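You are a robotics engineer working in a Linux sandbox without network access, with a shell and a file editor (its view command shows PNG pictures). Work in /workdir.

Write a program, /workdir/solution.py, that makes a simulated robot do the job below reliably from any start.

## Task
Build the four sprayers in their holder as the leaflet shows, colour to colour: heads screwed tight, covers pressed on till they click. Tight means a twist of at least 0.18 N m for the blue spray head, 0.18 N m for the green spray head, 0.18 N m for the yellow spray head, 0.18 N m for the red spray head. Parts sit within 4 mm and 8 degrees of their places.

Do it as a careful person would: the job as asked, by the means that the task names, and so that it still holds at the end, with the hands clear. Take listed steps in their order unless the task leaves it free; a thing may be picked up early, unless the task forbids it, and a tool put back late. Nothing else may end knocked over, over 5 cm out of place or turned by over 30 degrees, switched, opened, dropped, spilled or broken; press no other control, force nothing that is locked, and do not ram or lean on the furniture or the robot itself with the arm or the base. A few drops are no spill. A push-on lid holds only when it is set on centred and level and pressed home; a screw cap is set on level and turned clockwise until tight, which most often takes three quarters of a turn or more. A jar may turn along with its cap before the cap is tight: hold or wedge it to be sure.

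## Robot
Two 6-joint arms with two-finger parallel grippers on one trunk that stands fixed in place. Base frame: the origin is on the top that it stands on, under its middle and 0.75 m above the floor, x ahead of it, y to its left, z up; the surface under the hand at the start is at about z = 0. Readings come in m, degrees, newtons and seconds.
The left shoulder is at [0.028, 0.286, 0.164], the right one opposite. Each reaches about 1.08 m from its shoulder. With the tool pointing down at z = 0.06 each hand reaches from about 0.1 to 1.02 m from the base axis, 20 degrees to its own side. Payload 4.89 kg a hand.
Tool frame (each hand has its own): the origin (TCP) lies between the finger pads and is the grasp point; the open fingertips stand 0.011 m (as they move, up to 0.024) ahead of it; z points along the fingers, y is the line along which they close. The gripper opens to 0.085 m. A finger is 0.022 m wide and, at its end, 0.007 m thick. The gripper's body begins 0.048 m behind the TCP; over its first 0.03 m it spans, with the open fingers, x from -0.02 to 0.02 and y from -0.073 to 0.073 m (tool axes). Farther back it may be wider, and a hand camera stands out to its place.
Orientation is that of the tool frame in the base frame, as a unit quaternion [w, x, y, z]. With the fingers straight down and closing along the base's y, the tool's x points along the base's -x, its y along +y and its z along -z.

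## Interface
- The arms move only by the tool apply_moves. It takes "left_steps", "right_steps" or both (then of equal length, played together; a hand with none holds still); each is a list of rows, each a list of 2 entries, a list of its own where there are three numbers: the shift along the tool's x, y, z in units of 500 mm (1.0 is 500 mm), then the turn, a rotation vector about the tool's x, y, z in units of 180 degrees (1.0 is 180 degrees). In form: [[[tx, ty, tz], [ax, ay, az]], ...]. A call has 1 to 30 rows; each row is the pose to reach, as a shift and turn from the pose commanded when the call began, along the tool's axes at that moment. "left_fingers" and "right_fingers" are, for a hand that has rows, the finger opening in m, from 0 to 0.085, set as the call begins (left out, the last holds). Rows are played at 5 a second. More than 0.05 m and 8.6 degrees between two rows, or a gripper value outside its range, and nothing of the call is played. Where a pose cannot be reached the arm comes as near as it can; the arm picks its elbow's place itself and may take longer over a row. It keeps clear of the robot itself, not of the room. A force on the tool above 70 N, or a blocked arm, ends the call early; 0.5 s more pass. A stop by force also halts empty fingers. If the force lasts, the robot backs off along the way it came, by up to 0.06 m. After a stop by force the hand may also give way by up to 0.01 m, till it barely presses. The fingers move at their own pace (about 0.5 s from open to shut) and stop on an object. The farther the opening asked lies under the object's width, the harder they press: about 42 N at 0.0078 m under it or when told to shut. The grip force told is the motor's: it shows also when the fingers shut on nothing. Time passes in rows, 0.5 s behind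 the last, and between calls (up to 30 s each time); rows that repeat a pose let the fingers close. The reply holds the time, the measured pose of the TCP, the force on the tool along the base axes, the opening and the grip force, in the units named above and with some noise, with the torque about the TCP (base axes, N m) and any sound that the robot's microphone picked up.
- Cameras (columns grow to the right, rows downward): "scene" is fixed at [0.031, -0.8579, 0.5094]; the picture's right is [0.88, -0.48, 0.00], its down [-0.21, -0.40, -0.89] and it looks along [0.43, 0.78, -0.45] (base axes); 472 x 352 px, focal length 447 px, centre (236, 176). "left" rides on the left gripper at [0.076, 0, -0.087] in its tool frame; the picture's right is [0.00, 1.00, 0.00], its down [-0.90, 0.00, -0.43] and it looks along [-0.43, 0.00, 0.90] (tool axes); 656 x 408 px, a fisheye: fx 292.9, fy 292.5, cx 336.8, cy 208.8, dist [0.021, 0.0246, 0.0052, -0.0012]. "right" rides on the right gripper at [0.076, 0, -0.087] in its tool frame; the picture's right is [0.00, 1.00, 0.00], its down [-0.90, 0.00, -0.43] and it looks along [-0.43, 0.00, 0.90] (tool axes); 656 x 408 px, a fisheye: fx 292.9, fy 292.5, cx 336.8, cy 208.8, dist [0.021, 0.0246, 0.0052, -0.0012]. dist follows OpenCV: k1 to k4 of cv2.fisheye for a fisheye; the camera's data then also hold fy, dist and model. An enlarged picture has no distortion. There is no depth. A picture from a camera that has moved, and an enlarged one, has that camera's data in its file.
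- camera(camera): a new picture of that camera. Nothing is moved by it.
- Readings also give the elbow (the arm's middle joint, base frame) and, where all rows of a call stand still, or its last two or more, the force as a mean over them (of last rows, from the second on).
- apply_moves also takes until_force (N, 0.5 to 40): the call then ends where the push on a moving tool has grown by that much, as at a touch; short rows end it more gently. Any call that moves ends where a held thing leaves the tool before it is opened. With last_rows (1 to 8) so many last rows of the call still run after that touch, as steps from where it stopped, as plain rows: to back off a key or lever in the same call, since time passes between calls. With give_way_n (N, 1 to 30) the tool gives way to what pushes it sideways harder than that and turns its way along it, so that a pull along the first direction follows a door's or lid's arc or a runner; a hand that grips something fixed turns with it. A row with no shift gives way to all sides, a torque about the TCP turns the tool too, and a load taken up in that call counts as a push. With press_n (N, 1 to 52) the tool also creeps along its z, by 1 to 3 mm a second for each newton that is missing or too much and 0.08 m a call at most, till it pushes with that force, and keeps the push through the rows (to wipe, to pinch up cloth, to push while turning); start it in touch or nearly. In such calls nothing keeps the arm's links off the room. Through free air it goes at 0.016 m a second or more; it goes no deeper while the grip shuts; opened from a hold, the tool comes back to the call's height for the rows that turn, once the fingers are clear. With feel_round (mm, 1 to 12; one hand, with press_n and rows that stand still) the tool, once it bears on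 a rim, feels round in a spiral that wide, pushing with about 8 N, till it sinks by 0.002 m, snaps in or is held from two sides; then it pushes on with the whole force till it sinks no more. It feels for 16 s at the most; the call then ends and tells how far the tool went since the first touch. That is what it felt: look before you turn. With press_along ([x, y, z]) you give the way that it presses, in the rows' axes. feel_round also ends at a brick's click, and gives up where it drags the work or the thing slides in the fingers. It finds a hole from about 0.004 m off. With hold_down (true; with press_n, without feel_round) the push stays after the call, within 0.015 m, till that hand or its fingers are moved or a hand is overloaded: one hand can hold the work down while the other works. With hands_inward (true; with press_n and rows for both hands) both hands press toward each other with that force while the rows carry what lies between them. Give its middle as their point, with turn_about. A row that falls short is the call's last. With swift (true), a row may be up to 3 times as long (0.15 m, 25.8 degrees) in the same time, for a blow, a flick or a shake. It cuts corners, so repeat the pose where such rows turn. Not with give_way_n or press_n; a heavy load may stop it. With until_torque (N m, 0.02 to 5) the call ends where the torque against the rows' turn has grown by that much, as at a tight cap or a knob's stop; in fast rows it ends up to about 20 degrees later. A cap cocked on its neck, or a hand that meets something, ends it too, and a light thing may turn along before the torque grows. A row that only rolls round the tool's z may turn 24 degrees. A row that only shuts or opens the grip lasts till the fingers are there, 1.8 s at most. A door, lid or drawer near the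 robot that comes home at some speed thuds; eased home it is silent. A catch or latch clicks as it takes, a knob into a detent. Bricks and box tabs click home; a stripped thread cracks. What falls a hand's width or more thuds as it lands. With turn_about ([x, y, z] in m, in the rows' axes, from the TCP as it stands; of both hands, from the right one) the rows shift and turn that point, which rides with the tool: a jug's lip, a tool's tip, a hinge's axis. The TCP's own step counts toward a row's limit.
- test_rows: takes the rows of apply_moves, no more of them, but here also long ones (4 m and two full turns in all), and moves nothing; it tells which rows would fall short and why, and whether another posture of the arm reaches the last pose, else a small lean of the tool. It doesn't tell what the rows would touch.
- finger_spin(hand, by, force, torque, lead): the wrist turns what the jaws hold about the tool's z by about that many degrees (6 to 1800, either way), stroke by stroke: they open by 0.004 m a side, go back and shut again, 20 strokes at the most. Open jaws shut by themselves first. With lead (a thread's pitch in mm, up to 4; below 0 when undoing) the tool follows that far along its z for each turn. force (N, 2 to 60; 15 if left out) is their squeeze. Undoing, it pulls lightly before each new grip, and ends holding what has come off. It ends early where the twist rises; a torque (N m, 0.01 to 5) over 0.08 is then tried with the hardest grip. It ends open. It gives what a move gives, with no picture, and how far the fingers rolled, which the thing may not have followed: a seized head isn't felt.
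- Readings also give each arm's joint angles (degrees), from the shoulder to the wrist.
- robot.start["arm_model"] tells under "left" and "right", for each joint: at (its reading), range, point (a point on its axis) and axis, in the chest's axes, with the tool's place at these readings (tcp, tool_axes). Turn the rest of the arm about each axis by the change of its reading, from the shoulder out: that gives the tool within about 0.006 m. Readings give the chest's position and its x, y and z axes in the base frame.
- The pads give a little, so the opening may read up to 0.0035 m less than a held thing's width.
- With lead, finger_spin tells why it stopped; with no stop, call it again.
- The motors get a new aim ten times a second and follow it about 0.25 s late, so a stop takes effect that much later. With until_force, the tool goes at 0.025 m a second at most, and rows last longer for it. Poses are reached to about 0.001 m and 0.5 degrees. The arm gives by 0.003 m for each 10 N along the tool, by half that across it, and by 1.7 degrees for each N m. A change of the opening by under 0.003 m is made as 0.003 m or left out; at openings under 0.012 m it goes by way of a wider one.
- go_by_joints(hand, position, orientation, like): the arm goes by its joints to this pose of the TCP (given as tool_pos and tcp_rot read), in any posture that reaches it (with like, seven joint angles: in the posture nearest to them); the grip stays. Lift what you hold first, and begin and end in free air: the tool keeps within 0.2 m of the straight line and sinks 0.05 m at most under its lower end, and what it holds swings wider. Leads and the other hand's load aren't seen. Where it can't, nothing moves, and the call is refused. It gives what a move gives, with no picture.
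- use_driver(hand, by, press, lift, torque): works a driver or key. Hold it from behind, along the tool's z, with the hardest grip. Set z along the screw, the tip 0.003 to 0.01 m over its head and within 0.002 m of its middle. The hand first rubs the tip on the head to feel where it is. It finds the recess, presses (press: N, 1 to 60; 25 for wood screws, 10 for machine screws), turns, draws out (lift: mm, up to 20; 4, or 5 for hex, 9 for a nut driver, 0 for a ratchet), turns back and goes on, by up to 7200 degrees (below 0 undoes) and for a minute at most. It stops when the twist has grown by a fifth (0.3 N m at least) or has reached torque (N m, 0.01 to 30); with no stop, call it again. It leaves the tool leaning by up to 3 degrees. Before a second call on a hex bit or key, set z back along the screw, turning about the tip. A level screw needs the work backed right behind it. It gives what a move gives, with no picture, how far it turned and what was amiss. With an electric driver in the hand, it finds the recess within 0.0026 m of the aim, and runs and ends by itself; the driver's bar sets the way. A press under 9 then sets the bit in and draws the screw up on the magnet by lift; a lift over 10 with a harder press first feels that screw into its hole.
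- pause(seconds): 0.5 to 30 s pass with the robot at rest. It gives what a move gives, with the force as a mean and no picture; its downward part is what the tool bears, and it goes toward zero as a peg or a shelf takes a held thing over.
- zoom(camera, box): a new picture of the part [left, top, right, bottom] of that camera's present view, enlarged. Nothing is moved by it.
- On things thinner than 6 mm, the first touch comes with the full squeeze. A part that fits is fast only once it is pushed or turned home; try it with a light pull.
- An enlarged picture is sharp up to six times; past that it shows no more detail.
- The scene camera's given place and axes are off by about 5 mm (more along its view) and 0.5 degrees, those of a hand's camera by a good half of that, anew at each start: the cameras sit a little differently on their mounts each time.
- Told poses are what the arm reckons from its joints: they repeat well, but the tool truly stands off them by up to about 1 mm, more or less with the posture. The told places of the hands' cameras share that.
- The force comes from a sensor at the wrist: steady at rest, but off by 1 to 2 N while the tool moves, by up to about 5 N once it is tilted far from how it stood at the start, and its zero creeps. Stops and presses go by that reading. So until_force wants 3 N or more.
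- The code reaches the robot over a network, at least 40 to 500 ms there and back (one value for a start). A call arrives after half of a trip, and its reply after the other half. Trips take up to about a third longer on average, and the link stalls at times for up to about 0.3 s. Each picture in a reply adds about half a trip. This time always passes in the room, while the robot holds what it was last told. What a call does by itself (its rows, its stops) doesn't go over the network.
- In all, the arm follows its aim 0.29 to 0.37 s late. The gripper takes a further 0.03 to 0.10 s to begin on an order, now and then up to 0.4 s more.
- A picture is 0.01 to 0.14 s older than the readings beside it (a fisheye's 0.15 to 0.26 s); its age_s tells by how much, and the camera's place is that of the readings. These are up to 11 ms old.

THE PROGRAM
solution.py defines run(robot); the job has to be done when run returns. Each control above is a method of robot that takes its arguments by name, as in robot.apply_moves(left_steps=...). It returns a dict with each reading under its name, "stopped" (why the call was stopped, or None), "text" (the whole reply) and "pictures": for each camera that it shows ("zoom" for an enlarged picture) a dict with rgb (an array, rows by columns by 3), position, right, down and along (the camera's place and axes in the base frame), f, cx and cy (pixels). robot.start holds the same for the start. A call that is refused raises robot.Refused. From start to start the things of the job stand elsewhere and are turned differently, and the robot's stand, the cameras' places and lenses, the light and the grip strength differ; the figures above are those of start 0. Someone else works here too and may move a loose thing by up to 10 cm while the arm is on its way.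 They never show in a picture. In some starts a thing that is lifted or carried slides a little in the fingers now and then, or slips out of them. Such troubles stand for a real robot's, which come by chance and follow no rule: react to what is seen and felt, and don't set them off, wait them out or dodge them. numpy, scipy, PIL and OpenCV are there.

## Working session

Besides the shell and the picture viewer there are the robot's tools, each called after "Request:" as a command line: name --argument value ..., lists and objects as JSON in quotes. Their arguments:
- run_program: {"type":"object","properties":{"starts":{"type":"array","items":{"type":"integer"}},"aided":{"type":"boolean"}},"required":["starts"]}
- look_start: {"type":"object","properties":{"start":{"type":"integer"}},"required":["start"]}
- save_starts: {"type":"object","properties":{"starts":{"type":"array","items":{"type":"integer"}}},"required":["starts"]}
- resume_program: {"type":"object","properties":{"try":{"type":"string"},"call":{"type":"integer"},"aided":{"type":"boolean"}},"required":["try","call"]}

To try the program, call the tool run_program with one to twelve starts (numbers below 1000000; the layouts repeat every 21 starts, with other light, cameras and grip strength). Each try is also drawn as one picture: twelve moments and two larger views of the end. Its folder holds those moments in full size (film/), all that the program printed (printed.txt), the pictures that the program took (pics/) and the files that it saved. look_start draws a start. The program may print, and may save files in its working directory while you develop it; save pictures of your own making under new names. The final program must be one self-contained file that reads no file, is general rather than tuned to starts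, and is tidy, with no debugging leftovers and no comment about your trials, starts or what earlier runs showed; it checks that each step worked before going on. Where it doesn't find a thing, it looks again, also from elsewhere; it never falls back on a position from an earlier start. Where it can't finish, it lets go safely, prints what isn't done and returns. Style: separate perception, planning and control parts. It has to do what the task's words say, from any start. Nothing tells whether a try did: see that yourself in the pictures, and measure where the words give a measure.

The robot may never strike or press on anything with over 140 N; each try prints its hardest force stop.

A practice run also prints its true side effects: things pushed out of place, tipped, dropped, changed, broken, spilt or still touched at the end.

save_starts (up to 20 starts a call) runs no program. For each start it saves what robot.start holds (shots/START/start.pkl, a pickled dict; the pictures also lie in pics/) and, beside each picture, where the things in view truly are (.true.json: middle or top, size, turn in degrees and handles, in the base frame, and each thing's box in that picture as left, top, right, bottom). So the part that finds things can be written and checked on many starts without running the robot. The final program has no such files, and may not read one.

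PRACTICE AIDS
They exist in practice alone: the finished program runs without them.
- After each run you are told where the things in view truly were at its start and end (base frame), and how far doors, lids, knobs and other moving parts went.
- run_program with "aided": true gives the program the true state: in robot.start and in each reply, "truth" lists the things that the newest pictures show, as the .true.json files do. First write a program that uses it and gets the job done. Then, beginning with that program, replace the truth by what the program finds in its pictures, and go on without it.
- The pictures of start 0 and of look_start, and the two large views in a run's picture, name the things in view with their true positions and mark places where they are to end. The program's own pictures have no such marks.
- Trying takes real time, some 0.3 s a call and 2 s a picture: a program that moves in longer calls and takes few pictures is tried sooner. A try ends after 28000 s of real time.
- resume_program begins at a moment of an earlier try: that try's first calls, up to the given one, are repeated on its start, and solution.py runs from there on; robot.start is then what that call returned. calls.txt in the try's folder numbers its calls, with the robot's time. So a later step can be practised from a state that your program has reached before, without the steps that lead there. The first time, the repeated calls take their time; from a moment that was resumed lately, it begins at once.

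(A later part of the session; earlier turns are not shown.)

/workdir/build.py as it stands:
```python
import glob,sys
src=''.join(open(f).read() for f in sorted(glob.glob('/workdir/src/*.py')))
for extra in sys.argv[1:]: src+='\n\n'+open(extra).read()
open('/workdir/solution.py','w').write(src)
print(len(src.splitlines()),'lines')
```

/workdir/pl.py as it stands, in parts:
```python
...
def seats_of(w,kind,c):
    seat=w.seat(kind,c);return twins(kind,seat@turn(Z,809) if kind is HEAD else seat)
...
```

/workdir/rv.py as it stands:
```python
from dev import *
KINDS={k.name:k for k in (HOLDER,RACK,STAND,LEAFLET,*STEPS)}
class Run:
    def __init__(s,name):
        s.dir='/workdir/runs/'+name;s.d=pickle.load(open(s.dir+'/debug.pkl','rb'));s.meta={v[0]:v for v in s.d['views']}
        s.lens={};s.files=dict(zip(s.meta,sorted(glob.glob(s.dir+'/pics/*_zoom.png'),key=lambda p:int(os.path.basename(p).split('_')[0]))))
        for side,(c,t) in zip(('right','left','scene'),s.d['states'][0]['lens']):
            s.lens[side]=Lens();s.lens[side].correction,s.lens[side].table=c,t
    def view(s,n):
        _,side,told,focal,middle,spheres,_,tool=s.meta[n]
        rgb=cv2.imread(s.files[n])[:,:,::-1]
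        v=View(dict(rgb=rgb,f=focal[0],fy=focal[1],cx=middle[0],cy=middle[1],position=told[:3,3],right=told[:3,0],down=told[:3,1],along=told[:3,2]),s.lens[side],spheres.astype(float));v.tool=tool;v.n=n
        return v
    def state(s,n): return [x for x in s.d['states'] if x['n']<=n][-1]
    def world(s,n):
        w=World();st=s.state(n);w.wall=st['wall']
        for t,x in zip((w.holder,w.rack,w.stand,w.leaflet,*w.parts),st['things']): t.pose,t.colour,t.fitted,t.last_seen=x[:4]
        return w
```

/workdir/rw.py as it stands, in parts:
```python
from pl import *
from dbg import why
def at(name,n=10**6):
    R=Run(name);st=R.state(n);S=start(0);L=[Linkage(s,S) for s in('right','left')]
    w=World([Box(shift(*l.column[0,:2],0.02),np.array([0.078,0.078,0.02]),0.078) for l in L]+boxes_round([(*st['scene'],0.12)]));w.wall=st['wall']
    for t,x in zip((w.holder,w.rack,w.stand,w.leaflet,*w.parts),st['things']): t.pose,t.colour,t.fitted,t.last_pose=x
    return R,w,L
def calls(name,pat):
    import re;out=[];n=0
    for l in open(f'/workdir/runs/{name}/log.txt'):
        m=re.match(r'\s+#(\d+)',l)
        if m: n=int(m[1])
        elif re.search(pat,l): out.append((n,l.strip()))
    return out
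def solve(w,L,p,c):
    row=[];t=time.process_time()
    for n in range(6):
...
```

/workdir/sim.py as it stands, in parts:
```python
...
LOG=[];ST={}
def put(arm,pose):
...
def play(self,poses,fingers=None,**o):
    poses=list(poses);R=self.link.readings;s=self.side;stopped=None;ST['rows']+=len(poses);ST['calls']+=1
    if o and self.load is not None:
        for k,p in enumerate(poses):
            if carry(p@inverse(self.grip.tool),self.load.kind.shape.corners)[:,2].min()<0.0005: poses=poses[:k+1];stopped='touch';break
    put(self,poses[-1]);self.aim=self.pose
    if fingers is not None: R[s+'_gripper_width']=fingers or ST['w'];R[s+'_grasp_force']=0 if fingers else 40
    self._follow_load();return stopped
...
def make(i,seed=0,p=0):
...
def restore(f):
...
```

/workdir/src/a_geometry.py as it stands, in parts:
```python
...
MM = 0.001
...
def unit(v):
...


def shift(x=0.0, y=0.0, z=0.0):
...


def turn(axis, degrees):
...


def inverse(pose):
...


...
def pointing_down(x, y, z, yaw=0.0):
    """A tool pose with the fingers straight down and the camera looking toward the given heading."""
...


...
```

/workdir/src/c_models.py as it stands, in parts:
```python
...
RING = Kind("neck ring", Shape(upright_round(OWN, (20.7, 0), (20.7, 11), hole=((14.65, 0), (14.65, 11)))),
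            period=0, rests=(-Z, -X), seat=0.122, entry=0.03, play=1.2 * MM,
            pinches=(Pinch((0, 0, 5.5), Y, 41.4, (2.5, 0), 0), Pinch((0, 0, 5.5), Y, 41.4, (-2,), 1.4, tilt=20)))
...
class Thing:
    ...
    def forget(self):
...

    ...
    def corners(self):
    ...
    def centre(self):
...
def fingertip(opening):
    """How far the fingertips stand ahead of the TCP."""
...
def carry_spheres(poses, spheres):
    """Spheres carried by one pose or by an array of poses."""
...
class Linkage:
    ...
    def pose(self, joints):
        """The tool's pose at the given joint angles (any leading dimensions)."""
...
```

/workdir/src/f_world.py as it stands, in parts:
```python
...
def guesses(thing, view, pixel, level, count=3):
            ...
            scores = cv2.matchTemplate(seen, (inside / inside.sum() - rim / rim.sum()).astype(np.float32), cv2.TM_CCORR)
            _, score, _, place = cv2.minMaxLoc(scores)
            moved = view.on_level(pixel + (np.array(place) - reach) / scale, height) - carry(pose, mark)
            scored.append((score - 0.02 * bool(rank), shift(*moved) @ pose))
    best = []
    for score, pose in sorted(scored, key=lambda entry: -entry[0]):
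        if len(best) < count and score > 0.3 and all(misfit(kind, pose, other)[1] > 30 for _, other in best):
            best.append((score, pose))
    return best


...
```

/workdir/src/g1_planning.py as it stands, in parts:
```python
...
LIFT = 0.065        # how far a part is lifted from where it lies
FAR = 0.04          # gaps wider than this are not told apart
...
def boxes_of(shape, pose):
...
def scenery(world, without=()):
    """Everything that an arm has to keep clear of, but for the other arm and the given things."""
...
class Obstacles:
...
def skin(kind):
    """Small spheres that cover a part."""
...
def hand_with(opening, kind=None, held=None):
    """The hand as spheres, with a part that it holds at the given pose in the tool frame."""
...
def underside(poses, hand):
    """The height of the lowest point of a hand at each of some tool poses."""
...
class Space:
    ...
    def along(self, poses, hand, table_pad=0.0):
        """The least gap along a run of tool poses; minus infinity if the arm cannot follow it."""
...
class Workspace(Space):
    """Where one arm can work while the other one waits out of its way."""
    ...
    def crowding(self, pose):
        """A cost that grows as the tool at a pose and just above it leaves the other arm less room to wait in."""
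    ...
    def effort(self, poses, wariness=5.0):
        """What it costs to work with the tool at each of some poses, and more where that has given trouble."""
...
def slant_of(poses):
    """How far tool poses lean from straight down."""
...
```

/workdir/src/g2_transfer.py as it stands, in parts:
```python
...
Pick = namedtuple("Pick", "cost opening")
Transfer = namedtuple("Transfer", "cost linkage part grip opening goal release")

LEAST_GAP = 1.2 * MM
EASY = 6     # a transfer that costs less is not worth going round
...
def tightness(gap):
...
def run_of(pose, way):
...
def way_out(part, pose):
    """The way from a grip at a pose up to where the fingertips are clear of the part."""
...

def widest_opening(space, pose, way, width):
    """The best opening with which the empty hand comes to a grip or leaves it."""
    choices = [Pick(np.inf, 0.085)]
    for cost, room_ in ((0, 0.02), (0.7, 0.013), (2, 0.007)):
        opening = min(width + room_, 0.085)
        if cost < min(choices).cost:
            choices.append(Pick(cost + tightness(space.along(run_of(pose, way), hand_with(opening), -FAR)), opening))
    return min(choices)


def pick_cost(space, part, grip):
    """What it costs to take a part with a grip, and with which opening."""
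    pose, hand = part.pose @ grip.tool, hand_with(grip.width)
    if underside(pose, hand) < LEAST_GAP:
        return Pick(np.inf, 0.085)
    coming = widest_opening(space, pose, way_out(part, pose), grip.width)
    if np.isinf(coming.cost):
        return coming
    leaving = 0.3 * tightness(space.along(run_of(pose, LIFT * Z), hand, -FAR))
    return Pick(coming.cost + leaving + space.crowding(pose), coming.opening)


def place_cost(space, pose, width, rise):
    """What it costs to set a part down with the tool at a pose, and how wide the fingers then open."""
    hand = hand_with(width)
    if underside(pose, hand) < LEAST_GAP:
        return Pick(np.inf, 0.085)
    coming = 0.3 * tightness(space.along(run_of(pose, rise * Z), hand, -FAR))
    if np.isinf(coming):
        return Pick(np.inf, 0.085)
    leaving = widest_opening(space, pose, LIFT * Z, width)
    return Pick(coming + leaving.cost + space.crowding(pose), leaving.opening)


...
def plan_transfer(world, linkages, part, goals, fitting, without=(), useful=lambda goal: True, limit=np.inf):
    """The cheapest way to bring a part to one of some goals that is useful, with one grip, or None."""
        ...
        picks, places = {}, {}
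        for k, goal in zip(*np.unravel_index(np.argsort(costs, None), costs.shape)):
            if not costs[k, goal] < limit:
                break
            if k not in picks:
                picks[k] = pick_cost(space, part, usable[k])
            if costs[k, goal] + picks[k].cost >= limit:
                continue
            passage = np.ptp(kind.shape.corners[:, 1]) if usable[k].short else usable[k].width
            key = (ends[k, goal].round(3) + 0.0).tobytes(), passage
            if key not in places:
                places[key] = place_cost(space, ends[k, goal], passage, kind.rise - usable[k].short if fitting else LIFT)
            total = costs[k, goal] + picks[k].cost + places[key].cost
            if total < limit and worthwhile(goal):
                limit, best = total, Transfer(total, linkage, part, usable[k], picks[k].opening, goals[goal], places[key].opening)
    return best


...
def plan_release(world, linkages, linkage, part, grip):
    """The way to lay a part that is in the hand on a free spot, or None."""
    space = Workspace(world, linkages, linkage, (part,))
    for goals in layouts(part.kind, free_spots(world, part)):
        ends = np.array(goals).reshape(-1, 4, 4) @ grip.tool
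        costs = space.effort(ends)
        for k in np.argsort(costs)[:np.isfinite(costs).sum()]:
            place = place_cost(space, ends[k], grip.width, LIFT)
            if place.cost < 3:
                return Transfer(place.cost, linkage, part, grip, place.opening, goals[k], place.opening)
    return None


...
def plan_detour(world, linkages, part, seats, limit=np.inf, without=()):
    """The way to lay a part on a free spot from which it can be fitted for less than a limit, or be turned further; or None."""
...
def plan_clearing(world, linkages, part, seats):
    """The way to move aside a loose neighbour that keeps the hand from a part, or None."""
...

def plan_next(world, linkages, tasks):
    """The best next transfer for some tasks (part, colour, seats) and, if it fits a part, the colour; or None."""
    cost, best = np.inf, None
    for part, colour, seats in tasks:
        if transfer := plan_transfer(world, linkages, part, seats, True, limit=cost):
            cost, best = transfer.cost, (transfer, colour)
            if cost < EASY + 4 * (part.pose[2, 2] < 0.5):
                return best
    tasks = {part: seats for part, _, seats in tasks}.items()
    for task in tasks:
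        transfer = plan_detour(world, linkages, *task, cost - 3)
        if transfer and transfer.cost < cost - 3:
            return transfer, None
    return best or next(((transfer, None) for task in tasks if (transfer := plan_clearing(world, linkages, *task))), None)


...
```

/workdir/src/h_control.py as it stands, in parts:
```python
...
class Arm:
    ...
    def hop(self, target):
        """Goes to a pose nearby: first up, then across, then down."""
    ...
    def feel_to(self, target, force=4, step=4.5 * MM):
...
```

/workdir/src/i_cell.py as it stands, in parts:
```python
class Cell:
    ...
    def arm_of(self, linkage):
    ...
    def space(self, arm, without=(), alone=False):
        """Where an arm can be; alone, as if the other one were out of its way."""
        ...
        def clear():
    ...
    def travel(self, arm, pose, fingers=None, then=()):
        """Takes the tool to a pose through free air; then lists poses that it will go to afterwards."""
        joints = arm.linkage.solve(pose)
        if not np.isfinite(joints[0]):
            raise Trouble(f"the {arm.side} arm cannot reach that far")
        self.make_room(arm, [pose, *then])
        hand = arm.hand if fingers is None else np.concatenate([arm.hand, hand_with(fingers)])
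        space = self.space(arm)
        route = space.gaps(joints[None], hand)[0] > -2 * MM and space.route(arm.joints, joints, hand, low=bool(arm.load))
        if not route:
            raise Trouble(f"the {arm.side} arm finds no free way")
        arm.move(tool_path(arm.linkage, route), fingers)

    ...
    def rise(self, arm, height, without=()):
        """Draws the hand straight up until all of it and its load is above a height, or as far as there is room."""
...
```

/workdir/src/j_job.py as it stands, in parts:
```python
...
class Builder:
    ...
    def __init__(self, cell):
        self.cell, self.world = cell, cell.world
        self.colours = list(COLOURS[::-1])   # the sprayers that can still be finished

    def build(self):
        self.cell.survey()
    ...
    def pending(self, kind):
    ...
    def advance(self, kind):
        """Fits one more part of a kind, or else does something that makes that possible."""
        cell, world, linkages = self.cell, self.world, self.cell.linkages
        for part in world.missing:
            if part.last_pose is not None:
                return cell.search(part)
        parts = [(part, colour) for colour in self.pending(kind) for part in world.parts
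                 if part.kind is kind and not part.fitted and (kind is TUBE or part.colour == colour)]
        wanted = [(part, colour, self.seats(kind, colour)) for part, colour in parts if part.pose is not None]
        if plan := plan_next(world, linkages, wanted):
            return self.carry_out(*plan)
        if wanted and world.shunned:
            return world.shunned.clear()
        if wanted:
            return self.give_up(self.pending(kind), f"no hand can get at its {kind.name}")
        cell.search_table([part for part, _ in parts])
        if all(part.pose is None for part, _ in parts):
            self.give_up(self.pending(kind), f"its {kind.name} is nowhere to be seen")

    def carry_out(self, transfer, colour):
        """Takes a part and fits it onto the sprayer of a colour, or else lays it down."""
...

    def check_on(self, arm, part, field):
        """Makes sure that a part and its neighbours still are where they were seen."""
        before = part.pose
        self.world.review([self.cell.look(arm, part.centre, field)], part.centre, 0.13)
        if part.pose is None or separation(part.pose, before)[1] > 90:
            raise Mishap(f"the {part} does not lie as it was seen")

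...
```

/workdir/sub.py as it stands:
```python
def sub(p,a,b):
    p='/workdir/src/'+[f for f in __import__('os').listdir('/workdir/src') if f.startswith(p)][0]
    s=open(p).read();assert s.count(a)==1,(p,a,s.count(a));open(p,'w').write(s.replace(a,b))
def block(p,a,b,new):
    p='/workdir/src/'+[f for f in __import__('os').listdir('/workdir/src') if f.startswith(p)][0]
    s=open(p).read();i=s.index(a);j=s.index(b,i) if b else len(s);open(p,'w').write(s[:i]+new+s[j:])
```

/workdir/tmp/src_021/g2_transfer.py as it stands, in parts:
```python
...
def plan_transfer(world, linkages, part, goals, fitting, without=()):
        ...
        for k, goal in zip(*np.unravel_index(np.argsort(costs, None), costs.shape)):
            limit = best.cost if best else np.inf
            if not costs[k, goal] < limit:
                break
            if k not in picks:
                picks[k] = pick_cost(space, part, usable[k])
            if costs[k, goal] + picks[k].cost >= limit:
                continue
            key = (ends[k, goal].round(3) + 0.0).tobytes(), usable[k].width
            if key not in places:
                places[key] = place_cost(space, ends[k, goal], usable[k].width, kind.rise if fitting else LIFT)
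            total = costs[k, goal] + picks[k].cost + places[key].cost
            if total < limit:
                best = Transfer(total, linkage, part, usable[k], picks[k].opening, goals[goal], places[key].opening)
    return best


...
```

```bash
cd /workdir && export OMP_NUM_THREADS=1 && cat > t2.py <<'E'
from sub import *
block('g2','def widest_opening(','def pick_cost(','''def passage(kind, grip, pose, way):
    """How far the fingers have to be open to get past the rest of a part, on a way from their grip at a pose."""
    part = Obstacles(boxes_of(kind.shape, pose @ inverse(grip.tool)))
    run = np.array([shift(*unit(way) * length) @ pose for length in np.linspace(0, 0.09, 11)])
    return next((width for width in np.arange(grip.width, 0.08, 6 * MM)
                 if part.gap(carry_spheres(run, hand_with(width + 3 * MM))).min() > -0.3 * MM), None)


def widest_opening(space, kind, grip, pose, way):
    """The best opening with which the empty hand comes to a grip or leaves it."""
    choices, width = [Pick(np.inf, 0.085)], passage(kind, grip, pose, way)
    for cost, room_ in ((0, 0.02), (0.7, 0.013), (2, 0.007)):
        if width and cost < min(choices).cost:
            opening = min(width + room_, 0.085)
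            choices.append(Pick(cost + tightness(space.along(run_of(pose, way), hand_with(opening), -FAR)), opening))
    return min(choices)


''')
sub('g2','coming = widest_opening(space, pose, way_out(part, pose), grip.width)','coming = widest_opening(space, part.kind, grip, pose, way_out(part, pose))')
sub('g2','''def place_cost(space, pose, width, rise):
    """What it costs to set a part down with the tool at a pose, and how wide the fingers then open."""
    hand = hand_with(width)''','''def place_cost(space, kind, grip, pose, rise):
    """What it costs to set a part down with the tool at a pose, and how wide the fingers then open."""
    hand = hand_with(grip.width)''')
sub('g2','leaving = widest_opening(space, pose, LIFT * Z, width)','leaving = widest_opening(space, kind, grip, pose, LIFT * Z)')
sub('g2','''            passage = np.ptp(kind.shape.corners[:, 1]) if usable[k].short else usable[k].width
            key = (ends[k, goal].round(3) + 0.0).tobytes(), passage
            if key not in places:
                places[key] = place_cost(space, ends[k, goal], passage, kind.rise - usable[k].short if fitting else LIFT)
''','''            key = (ends[k, goal].round(3) + 0.0).tobytes(), usable[k].width
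            if key not in places:
                places[key] = place_cost(space, kind, usable[k], ends[k, goal], kind.rise - usable[k].short if fitting else LIFT)
''')
sub('g2','place = place_cost(space, ends[k], grip.width, LIFT)','place = place_cost(space, part.kind, grip, ends[k], LIFT)')
sub('g2','''    return best or next(((transfer, None) for task in tasks if (transfer := plan_clearing(world, linkages, *task))), None)
''','''    return best
''')
sub('g2','''def plan_next(world''','''def top_of(part):
    return np.r_[part.centre[:2], part.corners[:, 2].max()]


def plan_drag(world, linkages, part, seats):
    """The way to draw a part, with the shut fingertips on it, to a place where a grip suits it; or None."""
    hand, others = hand_with(0.0), Obstacles(scenery(world, (part,)))
    tools = np.array([pointing_down(0, 0, 0, yaw) @ turn(Y, lean) @ shift(11 * MM * np.sign(lean), 0, -fingertip(0.0))
                      for yaw in range(0, 360, 15) for lean in range(-45, 46, 15)])
    spaces, starts = [Workspace(world, linkages, linkage, (part,)) for linkage in linkages], shift(*top_of(part)) @ tools
    touches = sorted(((cost, space, k) for space in spaces for k, cost in enumerate(space.effort(starts, np.inf))
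                      if np.isfinite(cost) and space.along(run_of(starts[k], LIFT * Z), hand, -FAR) > 2 * MM
                      and np.isfinite(space.crowding(starts[k]))), key=lambda touch: touch[0])
    ways = [length * turn(Z, angle)[:3, 0] for length in (0.05, 0.09) for angle in range(0, 360, 15)]
    gaps = [others.gap(carry_spheres(run_of(shift(z=FAR / 10) @ part.pose, way), skin(part.kind))) for way in ways]
    for way, gap in sorted(zip(ways, gaps), key=lambda entry: np.linalg.norm(entry[0]) / 4 - entry[1][-1]):
        if gap.min() > min(gap[0], 2 * MM) - 0.5 * MM:
            trial = Thing(part.kind, part.colour, shift(*way) @ part.pose)
            touch = next(((space, k) for _, space, k in touches if space.along(run_of(starts[k], way), hand, -FAR) > 2 * MM), None)
            if touch and (plan_transfer(world, linkages, trial, seats, True, (part,))
                          or plan_detour(world, linkages, trial, seats, without=(part,))):
                return Drag(touch[0].linkage, part, tools[touch[1]], way)
    return None


def plan_next(world''')
sub('g2','''goal release")
''','''goal release")
Drag = namedtuple("Drag", "linkage part tool way")   # tool: the TCP's pose from the top of the part
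''')
E
python t2.py && grep -n "place_cost" *.py src/*.py | cut -c1-120; cat > t.py <<'E'
from rw import *
R,w,L=at('045_start56',140)
p=[p for p in w.parts if p.kind is RING and p.colour=='yellow'][0]
t=time.process_time();d=plan_drag(w,L,p,seats_of(w,RING,'yellow'));print(d.linkage.side,d.tool,slant_of(d.tool),d.way,time.process_time()-t)
print(underside(d.tool,hand_with(0.0)))
E
python t.py
```

```text
dbg.py:29:                    C['ik' if not np.isfinite(l.solve(e)[0]) else 'crowd' if np.isinf(sp.crowding(e)) else 'ga
solution.py:1598:def place_cost(space, pose, width, rise):
solution.py:1644:                places[key] = place_cost(space, ends[k, goal], passage, kind.rise - usable[k].short if 
solution.py:1677:            place = place_cost(space, ends[k], grip.width, LIFT)
t2.py:22:sub('g2','''def place_cost(space, pose, width, rise):
t2.py:24:    hand = hand_with(width)''','''def place_cost(space, kind, grip, pose, rise):
t2.py:31:                places[key] = place_cost(space, ends[k, goal], passage, kind.rise - usable[k].short if fitting 
t2.py:34:                places[key] = place_cost(space, kind, usable[k], ends[k, goal], kind.rise - usable[k].short if 
t2.py:36:sub('g2','place = place_cost(space, ends[k], grip.width, LIFT)','place = place_cost(space, part.kind, grip, end
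src/g2_transfer.py:88:def place_cost(space, kind, grip, pose, rise):
src/g2_transfer.py:133:                places[key] = place_cost(space, kind, usable[k], ends[k, goal], kind.rise - usabl
src/g2_transfer.py:166:            place = place_cost(space, part.kind, grip, ends[k], LIFT)Traceback (most recent call last):
  File "/workdir/t.py", line 4, in <module>
    t=time.process_time();d=plan_drag(w,L,p,seats_of(w,RING,'yellow'));print(d.linkage.side,d.tool,slant_of(d.tool),d.way,time.process_time()-t)
                                                                             ^^^^^^^^^
AttributeError: 'NoneType' object has no attribute 'linkage'
```

```bash
cd /workdir && export OMP_NUM_THREADS=1 && cat > t.py <<'E'
from rw import *
R,w,L=at('045_start56',140)
part=[p for p in w.parts if p.kind is RING and p.colour=='yellow'][0]
hand=hand_with(0.0)
par=[(yaw,lean) for yaw in range(0, 360, 15) for lean in range(-45, 46, 15)]
tools = np.array([pointing_down(0, 0, 0, yaw) @ turn(Y, lean) @ shift(11 * MM * np.sign(lean), 0, -fingertip(0.0)) for yaw,lean in par])
print((underside(tools,hand)*1000).round(1)[:7])
tools = np.array([pointing_down(0, 0, 0, yaw) @ turn(Y, lean) @ shift(-11 * MM * np.sign(lean), 0, -fingertip(0.0)) for yaw,lean in par])
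print((underside(tools,hand)*1000).round(1)[:7])
for sg in (1,-1):
  tools = np.array([pointing_down(0, 0, 0, yaw) @ turn(Y, lean) @ shift(sg*11 * MM * np.sign(lean), 0, -fingertip(0.0)) for yaw,lean in par])
  for l in L:
    sp=Workspace(w,L,l,(part,));S=shift(*top_of(part))@tools
    print(sg,l.side,sorted([(round(sp.along(run_of(s,LIFT*Z),hand,-FAR)*1000,1),round(sp.along(s[None],hand,-FAR)*1000,1),p) for s,p in zip(S,par)])[-5:])
E
python t.py
```

```text
[1.6 1.4 0.8 0.  0.8 1.4 1.6]
[-14.   -9.6  -4.9   0.   -4.9  -9.6 -14. ]
1 right [(np.float64(-11.4), np.float64(-4.8), (225, -45)), (np.float64(-11.1), np.float64(-4.5), (30, 45)), (np.float64(-11.1), np.float64(-4.5), (210, -45)), (np.float64(-10.8), np.float64(-4.2), (60, 45)), (np.float64(-10.8), np.float64(-4.2), (240, -45))]
1 left [(np.float64(-8.8), np.float64(-5.6), (210, -30)), (np.float64(-8.8), np.float64(-0.8), (225, -30)), (np.float64(-8.2), np.float64(-8.1), (90, 45)), (np.float64(-8.2), np.float64(-8.1), (270, -45)), (np.float64(-7.7), np.float64(-2.8), (240, -30))]
-1 right [(np.float64(-10.7), np.float64(-10.7), (225, -45)), (np.float64(-4.8), np.float64(-4.8), (255, -45)), (np.float64(-1.4), np.float64(-1.4), (75, 45)), (np.float64(18.5), np.float64(18.5), (240, -45)), (np.float64(22.7), np.float64(23.6), (60, 45))]
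-1 left [(np.float64(-5.1), np.float64(-5.1), (240, -30)), (np.float64(-1.3), np.float64(-1.3), (270, -45)), (np.float64(-0.5), np.float64(-0.5), (255, -30)), (np.float64(2.5), np.float64(4.2), (90, 45)), (np.float64(3.4), np.float64(13.7), (225, -30))]
```

```bash
cd /workdir && export OMP_NUM_THREADS=1 && cat > t2.py <<'E'
from sub import *
block('g2','def top_of(','def plan_next(','''def touches(part):
    """Tool poses, from a part's middle, at which the shut fingertips lie on its top."""
    corners = part.corners - part.centre
    height = corners[:, 2].max()
    points = np.r_[[height * Z], corners[corners[:, 2] > height - 2 * MM] * [0.65, 0.65, 1]]
    points = points[np.unique(np.round(points[:, :2] / 0.012), axis=0, return_index=True)[1]]
    return np.array([pointing_down(*point, yaw) @ turn(Y, lean) @ shift(11 * MM * np.sign(lean), 0, -fingertip(0.0))
                     for point in points for yaw in range(0, 360, 15) for lean in range(-45, 46, 15)])


def plan_drag(world, linkages, part, seats):
    """The way to draw a part, with the shut fingertips on it, to a place where a grip suits it; or None."""
    hand, others, tools = hand_with(0.0), Obstacles(scenery(world, (part,))), touches(part)
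    starts, choices = shift(*part.centre) @ tools, []
    for space in (Workspace(world, linkages, linkage, (part,)) for linkage in linkages):
        for k, cost in enumerate(space.effort(starts, np.inf)):
            if np.isfinite(cost) and np.isfinite(cost := cost + tightness(space.along(run_of(starts[k], LIFT * Z), hand, -FAR) - 2 * MM)):
                choices.append((cost + space.crowding(starts[k]), space, k))
    choices = sorted((choice for choice in choices if np.isfinite(choice[0])), key=lambda choice: choice[0])[:60]
    ways = [length * turn(Z, angle)[:3, 0] for length in (0.05, 0.09) for angle in range(0, 360, 15)]
    gaps = [others.gap(carry_spheres(run_of(shift(z=4 * MM) @ part.pose, way), skin(part.kind))) for way in ways]
    for way, gap in sorted(zip(ways, gaps), key=lambda entry: np.linalg.norm(entry[0]) / 4 - entry[1][-1]):
        if gap.min() > min(gap[0], 2 * MM) - 0.5 * MM:
            trial = Thing(part.kind, part.colour, shift(*way) @ part.pose)
            drag = next((Drag(space.linkage, part, tools[k], way) for _, space, k in choices
                         if space.along(run_of(starts[k], way), hand, -FAR) > 3 * MM), None)
            if drag and (plan_transfer(world, linkages, trial, seats, True, (part,))
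                         or plan_detour(world, linkages, trial, seats, without=(part,))):
                return drag
    return None


''')
sub('g2',"from the top of the part","from the part's middle")
E
python t2.py;cat > t.py <<'E'
from rw import *
R,w,L=at('045_start56',140)
p=[p for p in w.parts if p.kind is RING and p.colour=='yellow'][0]
t=time.process_time();d=plan_drag(w,L,p,seats_of(w,RING,'yellow'));print(d.linkage.side,d.tool,slant_of(d.tool),d.way,time.process_time()-t)
p.pose=shift(*d.way)@p.pose;print(solve(w,L,p,'yellow'))
E
python t.py; grep -E "GIVE" tmp/sim1.txt | cut -c1-200
```

```text
right [[-0.3536 -0.866  -0.3536  0.0159]
 [-0.6124  0.5    -0.6124  0.0156]
 [ 0.7071  0.     -0.7071  0.0304]
 [ 0.      0.      0.      1.    ]] 45.00000000000001 [0.0129 0.0483 0.    ] 4.9930333970000005
y:l 4.1 s20/20 w41+20 ring (2s)
   GIVE UP no hand can get at its pump cover [264. -24.  13.] rel [-46. -79.  13.] tilt 90 tmp/snap_17_117_46.pkl
   GIVE UP no hand can get at its neck ring [313. -75.  30.] rel [ 55. -32.  30.] tilt 83 tmp/snap_18_118_10.pkl
   GIVE UP no hand can get at its neck ring [ 233. -147.   21.] rel [127. -61.  21.] tilt 90 tmp/snap_3_123_12.pkl
   GIVE UP no hand can get at its spray head [428. 123.  16.] rel [-143.   82.   16.] tilt 100 tmp/snap_8_128_32.pkl
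   GIVE UP no hand can get at its pump cover [292.  -7.  30.] rel [-13. -54.  30.] tilt 90 tmp/snap_8_128_41.pkl
   GIVE UP no hand can get at its neck ring [ 317. -376.   29.] rel [305.  22.  29.] tilt 90 tmp/snap_11_131_12.pkl
   GIVE UP no hand can get at its neck ring [134. 340.  21.] rel [-259. -160.   21.] tilt 90 tmp/snap_13_133_14.pkl
   GIVE UP no hand can get at its neck ring [355. 127.  21.] rel [-147.   61.   21.] tilt 90 [232.   4.  21.] rel [-24. -62.  21.] tilt 90 tmp/snap_16_136_20.pkl
   GIVE UP no hand can get at its dip tube [ 394. -245.    8.] rel [175.  50.   8.] tilt 86 tmp/snap_17_137_17.pkl
   GIVE UP no hand can get at its neck ring [313. -75.  30.] rel [ 55. -32.  30.] tilt 83 tmp/snap_18_138_8.pkl
   GIVE UP no hand can get at its pump cover [-51. 288.  13.] rel [-307. -296.   13.] tilt 90 tmp/snap_15_155_38.pkl
   GIVE UP no hand can get at its neck ring [313. -75.  30.] rel [ 55. -32.  30.] tilt 83 tmp/snap_18_158_12.pkl
   GIVE UP no hand can get at its pump cover [ 538. -277.   13.] rel [258. 192.  13.] tilt 90 tmp/snap_18_158_46.pkl
```

```bash
cd /workdir && export OMP_NUM_THREADS=1 && cat > t2.py <<'E'
from sub import *
sub('j_','''            return self.carry_out(*plan)
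        if wanted and world.shunned:''','''            return self.carry_out(*plan)
        for part, seats in {part: seats for part, _, seats in wanted}.items():
            if self.drags[part] < 3 and (drag := plan_drag(world, linkages, part, seats)):
                return self.drag(drag)
            if transfer := plan_clearing(world, linkages, part, seats):
                return self.carry_out(transfer, None)
        if wanted and world.shunned:''')
sub('j_','''that can still be finished
''','''that can still be finished
        self.drags = Counter()               # how often each part has been drawn over the table
''')
sub('j_','''    def check_on(self''','''    def drag(self, drag):
        """Draws a part over the table with the shut fingertips, and leaves it to be looked for."""
        cell, part, arm = self.cell, drag.part, self.cell.arm_of(drag.linkage)
        self.drags[part] += 1
        start = shift(*part.centre) @ drag.tool
        cell.travel(arm, shift(z=0.05) @ start, 0.0, [start, shift(*drag.way) @ start])
        self.check_on(arm, part, 58)
        start = shift(*part.centre) @ drag.tool
        arm.hop(shift(z=0.012) @ start)
        try:
            if arm.feel_to(shift(z=max(4 * MM - underside(start, arm.hand), -0.02)) @ start, 3, 1.5 * MM):
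                arm.play([shift(z=-1.5 * MM) @ arm.aim])
            arm.feel_to(shift(*drag.way) @ arm.aim, 15)
            part.pose = shift(*(arm.pose - start)[:2, 3]) @ part.pose
            cell.rise(arm, self.CLEAR_HEIGHT, without=(part,))
        finally:
            part.forget()

    def check_on(self''')
E
python t2.py; sed -n 1,30p src/a_geometry.py; cat > t.py <<'E'
from sim import *
import re
def one(f):
    b,kind=restore(f);w=b.world;out=[];t=time.process_time()
    for p in [p for p in w.loose if p.kind is kind]:
        c=p.colour or b.pending(kind)[0];seats=b.seats(kind,c)
        if plan_next(w,b.cell.linkages,[(p,c,seats)]): out.append('ok');continue
        d=plan_drag(w,b.cell.linkages,p,seats)
        out.append(f'{p} '+('NONE' if not d else f'{d.linkage.side} s{slant_of(d.tool):.0f} {(d.way*1000).round()}'))
    return f+' '+'; '.join(out)+' %.0fs'%(time.process_time()-t)
fs=[l.split()[-1] for l in open('tmp/sim1.txt') if 'GIVE' in l]
with Pool(2) as p:
    for r in p.imap(one,fs): print(r,flush=True)
E
```

```text
"""Builds four colour-coded sprayers in their holder.

The file has four parts: models (what the things and the robot look like),
perception (what the pictures show), planning (where the arms may go) and
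control (what the arms do). Lengths are in metres, angles in degrees unless a
name says otherwise, and a pose is a 4 x 4 matrix in the robot's base frame.
"""
import itertools
from collections import namedtuple
from contextlib import suppress
from dataclasses import dataclass
from functools import cached_property, lru_cache, partial

import cv2
import numpy as np
from scipy.sparse.csgraph import dijkstra
from scipy.spatial import ConvexHull
from scipy.spatial.transform import Rotation

cv2.setNumThreads(1)

MM = 0.001
X, Y, Z = np.eye(3)


def unit(v):
    return v / np.maximum(np.linalg.norm(v, axis=-1, keepdims=True), 1e-12)


def shift(x=0.0, y=0.0, z=0.0):
```

```bash
cd /workdir && export OMP_NUM_THREADS=1 && sed -i 's/^from collections import namedtuple/from collections import Counter, namedtuple/' src/a_geometry.py && timeout 570 python t.py
```

```text
tmp/snap_17_117_46.pkl yellow pump cover left s0 [-35.  35.   0.] 13s
tmp/snap_18_118_10.pkl yellow neck ring NONE 9s
tmp/snap_3_123_12.pkl yellow neck ring left s0 [-43.  25.   0.] 8s
tmp/snap_8_128_32.pkl blue spray head right s0 [ 13. -48.   0.] 10s
tmp/snap_8_128_41.pkl red pump cover right s15 [-43.  25.   0.] 18s
tmp/snap_11_131_12.pkl red neck ring NONE 9s
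tmp/snap_13_133_14.pkl green neck ring NONE 4s
tmp/snap_16_136_20.pkl blue neck ring left s15 [43. 25.  0.]; green neck ring right s0 [-35. -35.   0.] 19s
tmp/snap_17_137_17.pkl dip tube NONE 10s
tmp/snap_18_138_8.pkl yellow neck ring NONE 9s
tmp/snap_15_155_38.pkl blue pump cover left s45 [-25. -43.   0.] 3s
tmp/snap_18_158_12.pkl yellow neck ring NONE 7s
tmp/snap_18_158_46.pkl red pump cover right s0 [ 25. -43.   0.] 5s
```

```bash
cd /workdir && cat mk.py; sed -n 138,142p runs/045_start56/calls.txt | cut -c1-150; cut -c1-300 exp/held.py
```

```text
# python mk.py RUN N_INHAND KINDNAME body.py : builds a script that resumes with a part in the hand
from rv import *
import sys,subprocess
R=Run(sys.argv[1]);n=int(sys.argv[2]);f=[x for x in R.d['fits'] if x[0]==n and x[1]==sys.argv[3]][0];v=R.view(n)
st=R.state(n)
open('exp/held.py','w').write('STATE=%r\nHELD=(%r,%r,%r,np.array(%r))\n'%(pickle.dumps(st),R.meta[n][1],f[1],f[2],(inverse(f[4])@v.tool).tolist()))
138 283.9 s apply_moves
139 284.9 s apply_moves
140 285.0 s zoom
141 304.1 s apply_moves
142 304.1 s zoom
STATE=b'\x80\x04\x95\x8c\x12\x00\x00\x00\x00\x00\x00}\x94(\x8c\x01n\x94M:\x01\x8c\x05scene\x94\x8c\x16numpy._core.multiarray\x94\x8c\x0c_reconstruct\x94\x93\x94\x8c\x05numpy\x94\x8c\x07ndarray\x94\x93\x94K\x00\x85\x94C\x01b\x94\x87\x94R\x94(K\x01K\x03\x85\x94h\x06\x8c\x05dtype\x94\x93\x94\x8c\x02f8\
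HELD=('right','spray head','green',np.array([[0.9989298572019613, -0.005199076038595064, 0.04595769792770616, -0.0008235162735339974], [-0.005200390005556844, -0.9999864737424523, -9.097211341436099e-05, -0.00018957033696978716], [0.0459575492629827, -0.0001481231927192714, -0.998943382642511, 0.057
```

```bash
cd /workdir && export OMP_NUM_THREADS=1 && cat > st.py <<'E'
# python st.py RUN N MORE : builds a dev program that resumes at the state before call N+1
from rv import *
st=Run(sys.argv[1]).state(int(sys.argv[2]));print('state at',st['n'])
open('exp/state.py','w').write('STATE=%r\nMAXCALLS=%d\n'%(pickle.dumps(st),st['n']+int(sys.argv[3])))
os.system('python build.py exp/debug.py exp/state.py '+' '.join(sys.argv[4:]))
E
python st.py 045_start56 140 45
```

```text
2607 lines
state at 140
```

Request:
resume_program --try "045_start56" --call 140 --aided true

```text
start 56: the program ran to its end; ended at 442 s after 46 calls; force stops 0; side effects: none; picture: runs/048_start56/film.png
truly, at the start (base frame, m): blue label bottle middle [0.613, -0.38, 0.073], turned -161.0 degrees; blue neck ring middle [0.23, -0.037, 0.006], turned 3.0 degrees; dip tube middle [0.267, -0.38, 0.083], turned -90.0 degrees; green label bottle middle [0.556, 0.29, 0.073], turned -87.0 degrees; green neck ring middle [0.292, -0.47, 0.006], turned -153.0 degrees; dip tube middle [0.336, -0.38, 0.083], turned -90.0 degrees; yellow label bottle middle [0.417, -0.166, 0.073], turned -50.0 degrees; yellow neck ring middle [0.164, -0.377, 0.006], turned 162.0 degrees; dip tube middle [0.403, -0.38, 0.083], turned -90.0 degrees; red label bottle middle [0.444, -0.026, 0.073], turned -104.0 degrees; red neck ring middle [0.278, -0.215, 0.006], turned 66.0 degrees;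 dip tube middle [0.472, -0.38, 0.083], turned -90.0 degrees; blue spray head middle [0.171, 0.275, 0.029], turned 174.0 degrees; blue pump cover middle [0.238, 0.111, 0.008], turned -123.0 degrees; green spray head middle [0.433, 0.377, 0.029], turned -74.0 degrees; green pump cover middle [0.155, 0.048, 0.008], turned 87.0 degrees
truly, at the end (base frame, m): blue label bottle middle [0.345, 0.095, 0.079], turned -89.0 degrees; blue neck ring middle [0.344, 0.095, 0.128], turned 32.0 degrees; dip tube middle [0.605, -0.317, 0.008], turned -25.0 degrees; green label bottle middle [0.345, -0.015, 0.079], turned -90.0 degrees; green neck ring middle [0.346, -0.014, 0.128], turned 156.0 degrees; dip tube middle [0.344, -0.015, 0.091], turned -28.0 degrees; yellow label bottle middle [0.346, -0.125, 0.079], turned -90.0 degrees; yellow neck ring middle [0.164, -0.377, 0.006], turned 162.0 degrees; dip tube middle [0.346, -0.234, 0.091], turned -62.0 degrees; red label bottle middle [0.345, -0.234, 0.079], turned -90.0 degrees; red neck ring middle [0.345, -0.234, 0.128], turned 69.0 degrees; dip tube middle [0.472, -0.38, 0.083], turned -90.0 degrees; blue spray head middle [0.171, 0.275, 0.029], turned 174.0 degrees; blue pump cover middle [0.238, 0.111, 0.008], turned -123.0 degrees; green spray head middle [0.433, 0.377, 0.029], turned -74.0 degrees; green pump cover middle [0.155, 0.048, 0.008], turned 87.0 degrees
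Setback: the right arm finds no free way.
Setback: the right arm finds no free way.
Setback: the right arm finds no free way.
Leaving the yellow sprayer: no hand can get at its neck ring.
CUT
calls 186 cpu 110
```

```bash
cd /workdir && cut -c1-200 runs/048_start56/log.txt | head -60
```

```text
== advance neck ring ['yellow'] after call 140 cpu 1
!! TROUBLE the right arm finds no free way
  #141 t307 l 1  [344.1 95.5 224.5] yaw -89.7 F [-0.2 -0.7 -0.4] Tz 0.00 w 61.6 0 q -59   
== advance neck ring ['yellow'] after call 141 cpu 21
!! TROUBLE the right arm finds no free way
== advance neck ring ['yellow'] after call 141 cpu 41
!! TROUBLE the right arm finds no free way
== advance neck ring ['yellow'] after call 141 cpu 62
-- pick dip tube [267 -382 83] right cost 7.9 slant 50 w 5 open 43 release 31 to [562.4 -254.8 2.5]
  #142 t340 r 16 fingers=0.0428 [265.6 -363.2 193.4] yaw -87.9 F [0.8 0.6 0.9] Tz -0.10 w 43.1 0 q 124   
  #143 zoom right
     fit dip tube 43/45 moved [-0.4 1.2 -0.0] [0.0 -0.0 -0.0] ERR [-0.8 -0.4 0.5] yaw 0.0 tilt 0.0/1
     fit dip tube 34/35 moved [-0.6 0.8 -0.0] [0.0 0.0 0.0] ERR [-1.2 0.9 0.5] yaw 0.0 tilt 0.0/0
     fit yellow neck ring 61/61 moved [0.4 -0.9 -0.0] [0.0 -0.0 2.3] ERR [0.2 -1.3 -0.5] yaw 0.0 tilt 0.0/0
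  #144 t342 r 1  [265.5 -361.9 193.2] yaw -87.9 F [1.0 0.5 0.7] Tz -0.12 w 43.1 0 q 124   
  #145 t345 r 14 force=5 [265.3 -362.0 131.0] yaw -87.9 F [0.5 0.9 1.2] Tz -0.06 w 43.1 0 q 124   
  #146 t346 r 1 fingers=0 [265.7 -361.8 131.0] yaw -88.3 F [3.3 2.1 0.9] Tz -0.07 w 4.8 33 q 124   
  #147 t348 r 3  [265.2 -361.9 209.2] yaw -88.4 F [0.7 0.5 0.4] Tz -0.09 w 4.8 32 q 124   
  #148 t355 r 30  [617.1 -371.1 153.8] yaw -47.7 F [0.0 -0.8 -1.3] Tz 0.06 w 4.8 32 q 0   
  #149 t357 r 4  [611.9 -368.1 89.9] yaw -55.6 F [0.0 -1.2 -0.7] Tz 0.09 w 4.8 33 q 0   
  #150 zoom right
     fit dip tube 1/2 moved [-1.2 0.0 -0.1] [-0.0 0.0 0.0] ERR [-0.3 0.6 -0.3] yaw 0.0 tilt 85.7/86
     inhand dip tube [-1.2 0.0 -0.1] [-0.0 0.0 0.0] close 0.33
  #151 t358 r 4  [611.1 -367.0 50.9] yaw -55.6 F [0.0 -1.2 -0.3] Tz 0.10 w 4.8 33 q 0   
  #152 t360 r 5 force=3 [611.2 -366.5 31.2] yaw -55.6 F [0.1 -0.7 -0.5] Tz 0.07 w 4.8 33 q 1   
  #153 t362 r 6 force=3 [611.3 -366.6 25.8] yaw -55.6 F [0.0 -0.5 0.0] Tz 0.10 w 4.8 33 q 1 row 5 (right hand): touch  
  #154 t363 r 1 fingers=0.0308 [611.2 -366.6 26.9] yaw -55.8 F [-0.6 -0.4 3.1] Tz 0.09 w 31.7 0 q 0   
  #155 t365 r 6  [610.4 -366.7 207.3] yaw -55.6 F [-0.1 -1.2 -1.3] Tz 0.06 w 30.8 0 q 1   
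== advance neck ring ['yellow'] after call 155 cpu 91
!! GIVE UP ['yellow'] no hand can get at its neck ring
== advance dip tube ['red', 'green', 'blue'] after call 155 cpu 105
-- pick dip tube [402 -381 83] right cost 0.5 slant 0 w 12 open 32 release 32 to [345.6 -233.8 16.1]
  #156 t386 r 27 fingers=0.032 [402.3 -380.7 195.2] yaw 122.4 F [0.5 -0.1 0.4] Tz 0.00 w 30.8 0 q -139   
  #157 zoom right
     fit dip tube 52/56 moved [1.1 -0.1 -0.0] [0.0 -0.0 -0.0] ERR [0.3 -1.0 0.5] yaw 0.0 tilt 0.0/1
     fit dip tube 36/36 moved [1.5 -0.0 -0.0] [0.0 -0.0 -0.0] ERR [1.0 0.1 0.5] yaw 0.0 tilt 0.0/0
     fit dip tube 50/50 moved [0.6 -0.3 -0.0] [0.0 0.0 0.0] ERR [0.7 -1.4 0.5] yaw 0.0 tilt 0.0/0
  #158 t388 r 1  [403.5 -380.5 195.1] yaw 122.3 F [0.7 -0.1 0.4] Tz 0.00 w 30.8 0 q -139   
  #159 t389 r 5 force=5 [403.5 -380.4 174.5] yaw 122.3 F [0.6 -0.1 0.7] Tz 0.01 w 30.8 0 q -139   
  #160 t390 r 1 fingers=0 [403.4 -380.4 174.5] yaw 122.3 F [0.2 0.5 1.1] Tz 0.00 w 11.7 36 q -139   
  #161 t392 r 3  [403.0 -380.5 252.6] yaw 122.4 F [0.3 -0.1 0.2] Tz -0.02 w 11.7 36 q -139   
  #162 t394 r 9  [345.4 -233.7 342.8] yaw 150.0 F [1.1 -0.8 0.4] Tz 0.00 w 11.7 36 q -140   
  #163 zoom right
     fit dip tube 13/19 moved [0.0 -0.2 -0.0] [0.0 0.0 0.0] ERR [0.3 0.5 0.3] yaw 0.0 tilt 0.1/0
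     inhand dip tube [0.0 -0.2 -0.0] [0.0 0.0 0.0] close 0.65
  #164 t396 r 3  [346.0 -233.8 328.8] yaw 150.5 F [0.0 -0.2 0.3] Tz 0.02 w 11.7 36 q -140   
  #165 t403 r 30 force=4 [345.4 -233.5 217.7] yaw 150.6 F [0.7 -0.2 0.8] Tz 0.01 w 11.7 35 q -141   
  #166 t406 r 15 force=4 [346.1 -233.5 182.3] yaw 150.6 F [0.3 0.2 1.5] Tz 0.00 w 11.7 36 q -141 row 12 (right hand): touch  
-- lowered dip tube True calls 3 at [0.0 0.0 -0.8] seat [0.0 0.0 0.0]
  #167 t407 r 1 fingers=0.032 [346.1 -233.5 182.6] yaw 150.6 F [0.5 -0.2 0.6] Tz 0.00 w 31.7 0 q -141   
  #168 t408 r 2  [345.5 -233.7 226.4] yaw 150.5 F [0.3 0.1 -0.4] Tz -0.02 w 31.7 0 q -140   
  #169 zoom right
     fit red dip tube 45/45 moved [0.4 -0.1 -0.0] [0.0 0.0 0.4] ERR [0.0 0.1 0.6] yaw 0.0 tilt 0.0/0
== advance dip tube ['green', 'blue'] after call 169 cpu 107
-- pick dip tube [335 -380 83] right cost 0.7 slant 0 w 12 open 32 release 32 to [344.7 -14.6 16.1]
  #170 t411 l 7  [337.7 285.7 324.2] yaw -58.8 F [0.4 -0.9 0.3] Tz -0.01 w 61.6 0 q -59   
  #171 t414 r 12 fingers=0.032 [335.7 -380.2 194.9] yaw 72.5 F [0.4 0.4 0.2] Tz 0.00 w 31.7 0 q -93   
  #172 zoom right
     fit dip tube 49/56 moved [0.3 -0.4 -0.0] [0.0 0.0 -0.0] ERR [-0.2 -0.3 0.5] yaw 0.0 tilt 0.0/0
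  #173 t415 r 1  [335.8 -380.1 194.9] yaw 72.6 F [0.3 0.4 0.1] Tz 0.00 w 31.7 0 q -93   
```

```bash
cd /workdir && export OMP_NUM_THREADS=1 && cat > t2.py <<'E'
from sub import *
sub('i_','hand = arm.hand if fingers is None else np.concatenate([arm.hand, hand_with(fingers)])','hand = arm.hand if fingers is None else hand_with(fingers)')
sub('j_','''        self.drags[part] += 1
        start = shift(*part.centre) @ drag.tool
''','''        start = shift(*part.centre) @ drag.tool
        self.drags[part] += 1
        self.world.shunned.append((arm.linkage, start))
''')
sub('j_','self.drags[part] < 3','self.drags[part] < 4')
E
python t2.py; cat > t.py <<'E'
from sim import *
R,w,L=at('045_start56',140)
b=make(0);b.cell.world=b.world=w;ST['world']=w
for a,p in zip(b.cell.arms,(pointing_down(0.3,-0.3,0.34,0),pointing_down(0.344,0.095,0.224,-89))): put(a,p);a.aim=a.pose;a.link.readings[a.side+'_gripper_width']=0.061
for i in range(3):
    try: b.advance(RING)
    except Trouble as t: print(t)
    print(LOG,b.drags,b.pending(RING));LOG.clear()
E
python t.py
```

```text
[] Counter({Thing(kind=Kind(name='neck ring', shape=<dev.Shape object at 0x7f79799ff790>, tones=('own colour',), period=0, rests=(array([-0., -0., -1.]), array([-1., -0., -0.])), pinches=(Pinch(point=(0, 0, 5.5), axis=array([0., 1., 0.]), width=41.4, depths=(2.5, 0), cost=0, tilt=180, short=0), Pinch(point=(0, 0, 5.5), axis=array([0., 1., 0.]), width=41.4, depths=(-2,), cost=1.4, tilt=20, short=0)), spares=(), seat=0.122, bears=0.0, entry=0.03, play=0.0012, rise=0.06, slant=60), colour='yellow', pose=None, fitted=False, last_pose=array([[ 0.9809, -0.1945, -0.    ,  0.1767],
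       [ 0.1945,  0.9809, -0.    , -0.3291],
       [ 0.    ,  0.    ,  1.    , -0.    ],
       [ 0.    ,  0.    ,  0.    ,  1.    ]])): 1}) ['yellow']
['found yellow neck ring [ 177. -329.    5.] tilt 0'] Counter({Thing(kind=Kind(name='neck ring', shape=<dev.Shape object at 0x7f79799ff790>, tones=('own colour',), period=0, rests=(array([-0., -0., -1.]), array([-1., -0., -0.])), pinches=(Pinch(point=(0, 0, 5.5), axis=array([0., 1., 0.]), width=41.4, depths=(2.5, 0), cost=0, tilt=180, short=0), Pinch(point=(0, 0, 5.5), axis=array([0., 1., 0.]), width=41.4, depths=(-2,), cost=1.4, tilt=20, short=0)), spares=(), seat=0.122, bears=0.0, entry=0.03, play=0.0012, rise=0.06, slant=60), colour='yellow', pose=array([[ 0.9809, -0.1945, -0.    ,  0.1767],
       [ 0.1945,  0.9809, -0.    , -0.3291],
       [ 0.    ,  0.    ,  1.    , -0.    ],
       [ 0.    ,  0.    ,  0.    ,  1.    ]]), fitted=False, last_pose=array([[ 0.9809, -0.1945, -0.    ,  0.1767],
       [ 0.1945,  0.9809, -0.    , -0.3291],
       [ 0.    ,  0.    ,  1.    , -0.    ],
       [ 0.    ,  0.    ,  0.    ,  1.    ]])): 1}) ['yellow']
['pick yellow neck ring [ 177. -329.    5.] y:l 4.1 s20/20 w41+20 to [ 345. -124.  122.]'] Counter({Thing(kind=Kind(name='neck ring', shape=<dev.Shape object at 0x7f79799ff790>, tones=('own colour',), period=0, rests=(array([-0., -0., -1.]), array([-1., -0., -0.])), pinches=(Pinch(point=(0, 0, 5.5), axis=array([0., 1., 0.]), width=41.4, depths=(2.5, 0), cost=0, tilt=180, short=0), Pinch(point=(0, 0, 5.5), axis=array([0., 1., 0.]), width=41.4, depths=(-2,), cost=1.4, tilt=20, short=0)), spares=(), seat=0.122, bears=0.0, entry=0.03, play=0.0012, rise=0.06, slant=60), colour='yellow', pose=array([[ 0.8639, -0.5037, -0.    ,  0.3451],
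       [ 0.5037,  0.8639, -0.    , -0.1242],
       [ 0.    ,  0.    ,  1.    ,  0.1221],
       [ 0.    ,  0.    ,  0.    ,  1.    ]]), fitted=True, last_pose=array([[ 0.9809, -0.1945, -0.    ,  0.1767],
       [ 0.1945,  0.9809, -0.    , -0.3291],
       [ 0.    ,  0.    ,  1.    , -0.    ],
       [ 0.    ,  0.    ,  0.    ,  1.    ]])): 1}) []
```

```bash
cd /workdir && export OMP_NUM_THREADS=1 && python st.py 045_start56 140 34
```

```text
2608 lines
state at 140
```

Request:
resume_program --try "045_start56" --call 140 --aided true

```text
start 56: the program ran to its end; ended at 372 s after 35 calls; force stops 0; side effects: sp tube yellow is still touched; picture: runs/049_start56/film.png
truly, at the start (base frame, m): blue label bottle middle [0.613, -0.38, 0.073], turned -161.0 degrees; blue neck ring middle [0.23, -0.037, 0.006], turned 3.0 degrees; dip tube middle [0.267, -0.38, 0.083], turned -90.0 degrees; green label bottle middle [0.556, 0.29, 0.073], turned -87.0 degrees; green neck ring middle [0.292, -0.47, 0.006], turned -153.0 degrees; dip tube middle [0.336, -0.38, 0.083], turned -90.0 degrees; yellow label bottle middle [0.417, -0.166, 0.073], turned -50.0 degrees; yellow neck ring middle [0.164, -0.377, 0.006], turned 162.0 degrees; dip tube middle [0.403, -0.38, 0.083], turned -90.0 degrees; red label bottle middle [0.444, -0.026, 0.073], turned -104.0 degrees; red neck ring middle [0.278, -0.215, 0.006], turned 66.0 degrees; dip tube middle [0.472, -0.38, 0.083], turned -90.0 degrees; blue spray head middle [0.171, 0.275, 0.029], turned 174.0 degrees; blue pump cover middle [0.238, 0.111, 0.008], turned -123.0 degrees; green spray head middle [0.433, 0.377, 0.029], turned -74.0 degrees; green pump cover middle [0.155, 0.048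, 0.008], turned 87.0 degrees
truly, at the end (base frame, m): blue label bottle middle [0.345, 0.095, 0.079], turned -89.0 degrees; blue neck ring middle [0.344, 0.095, 0.128], turned 32.0 degrees; dip tube middle [0.267, -0.38, 0.083], turned -90.0 degrees; green label bottle middle [0.345, -0.015, 0.079], turned -90.0 degrees; green neck ring middle [0.346, -0.014, 0.128], turned 156.0 degrees; dip tube middle [0.336, -0.38, 0.083], turned -90.0 degrees; yellow label bottle middle [0.346, -0.125, 0.079], turned -90.0 degrees; yellow neck ring middle [0.345, -0.123, 0.128], turned -165.0 degrees; dip tube middle [0.345, -0.233, 0.252], turned -62.0 degrees; red label bottle middle [0.345, -0.234, 0.079], turned -90.0 degrees; red neck ring middle [0.345, -0.234, 0.128], turned 69.0 degrees; dip tube middle [0.472, -0.38, 0.083], turned -90.0 degrees; blue spray head middle [0.171, 0.275, 0.029], turned 174.0 degrees; blue pump cover middle [0.238, 0.111, 0.008], turned -123.0 degrees; green spray head middle [0.433, 0.377, 0.029], turned -74.0 degrees; green pump cover middle [0.155, 0.048, 0.008], turned 87.0 degrees
CUT
calls 175 cpu 28
```

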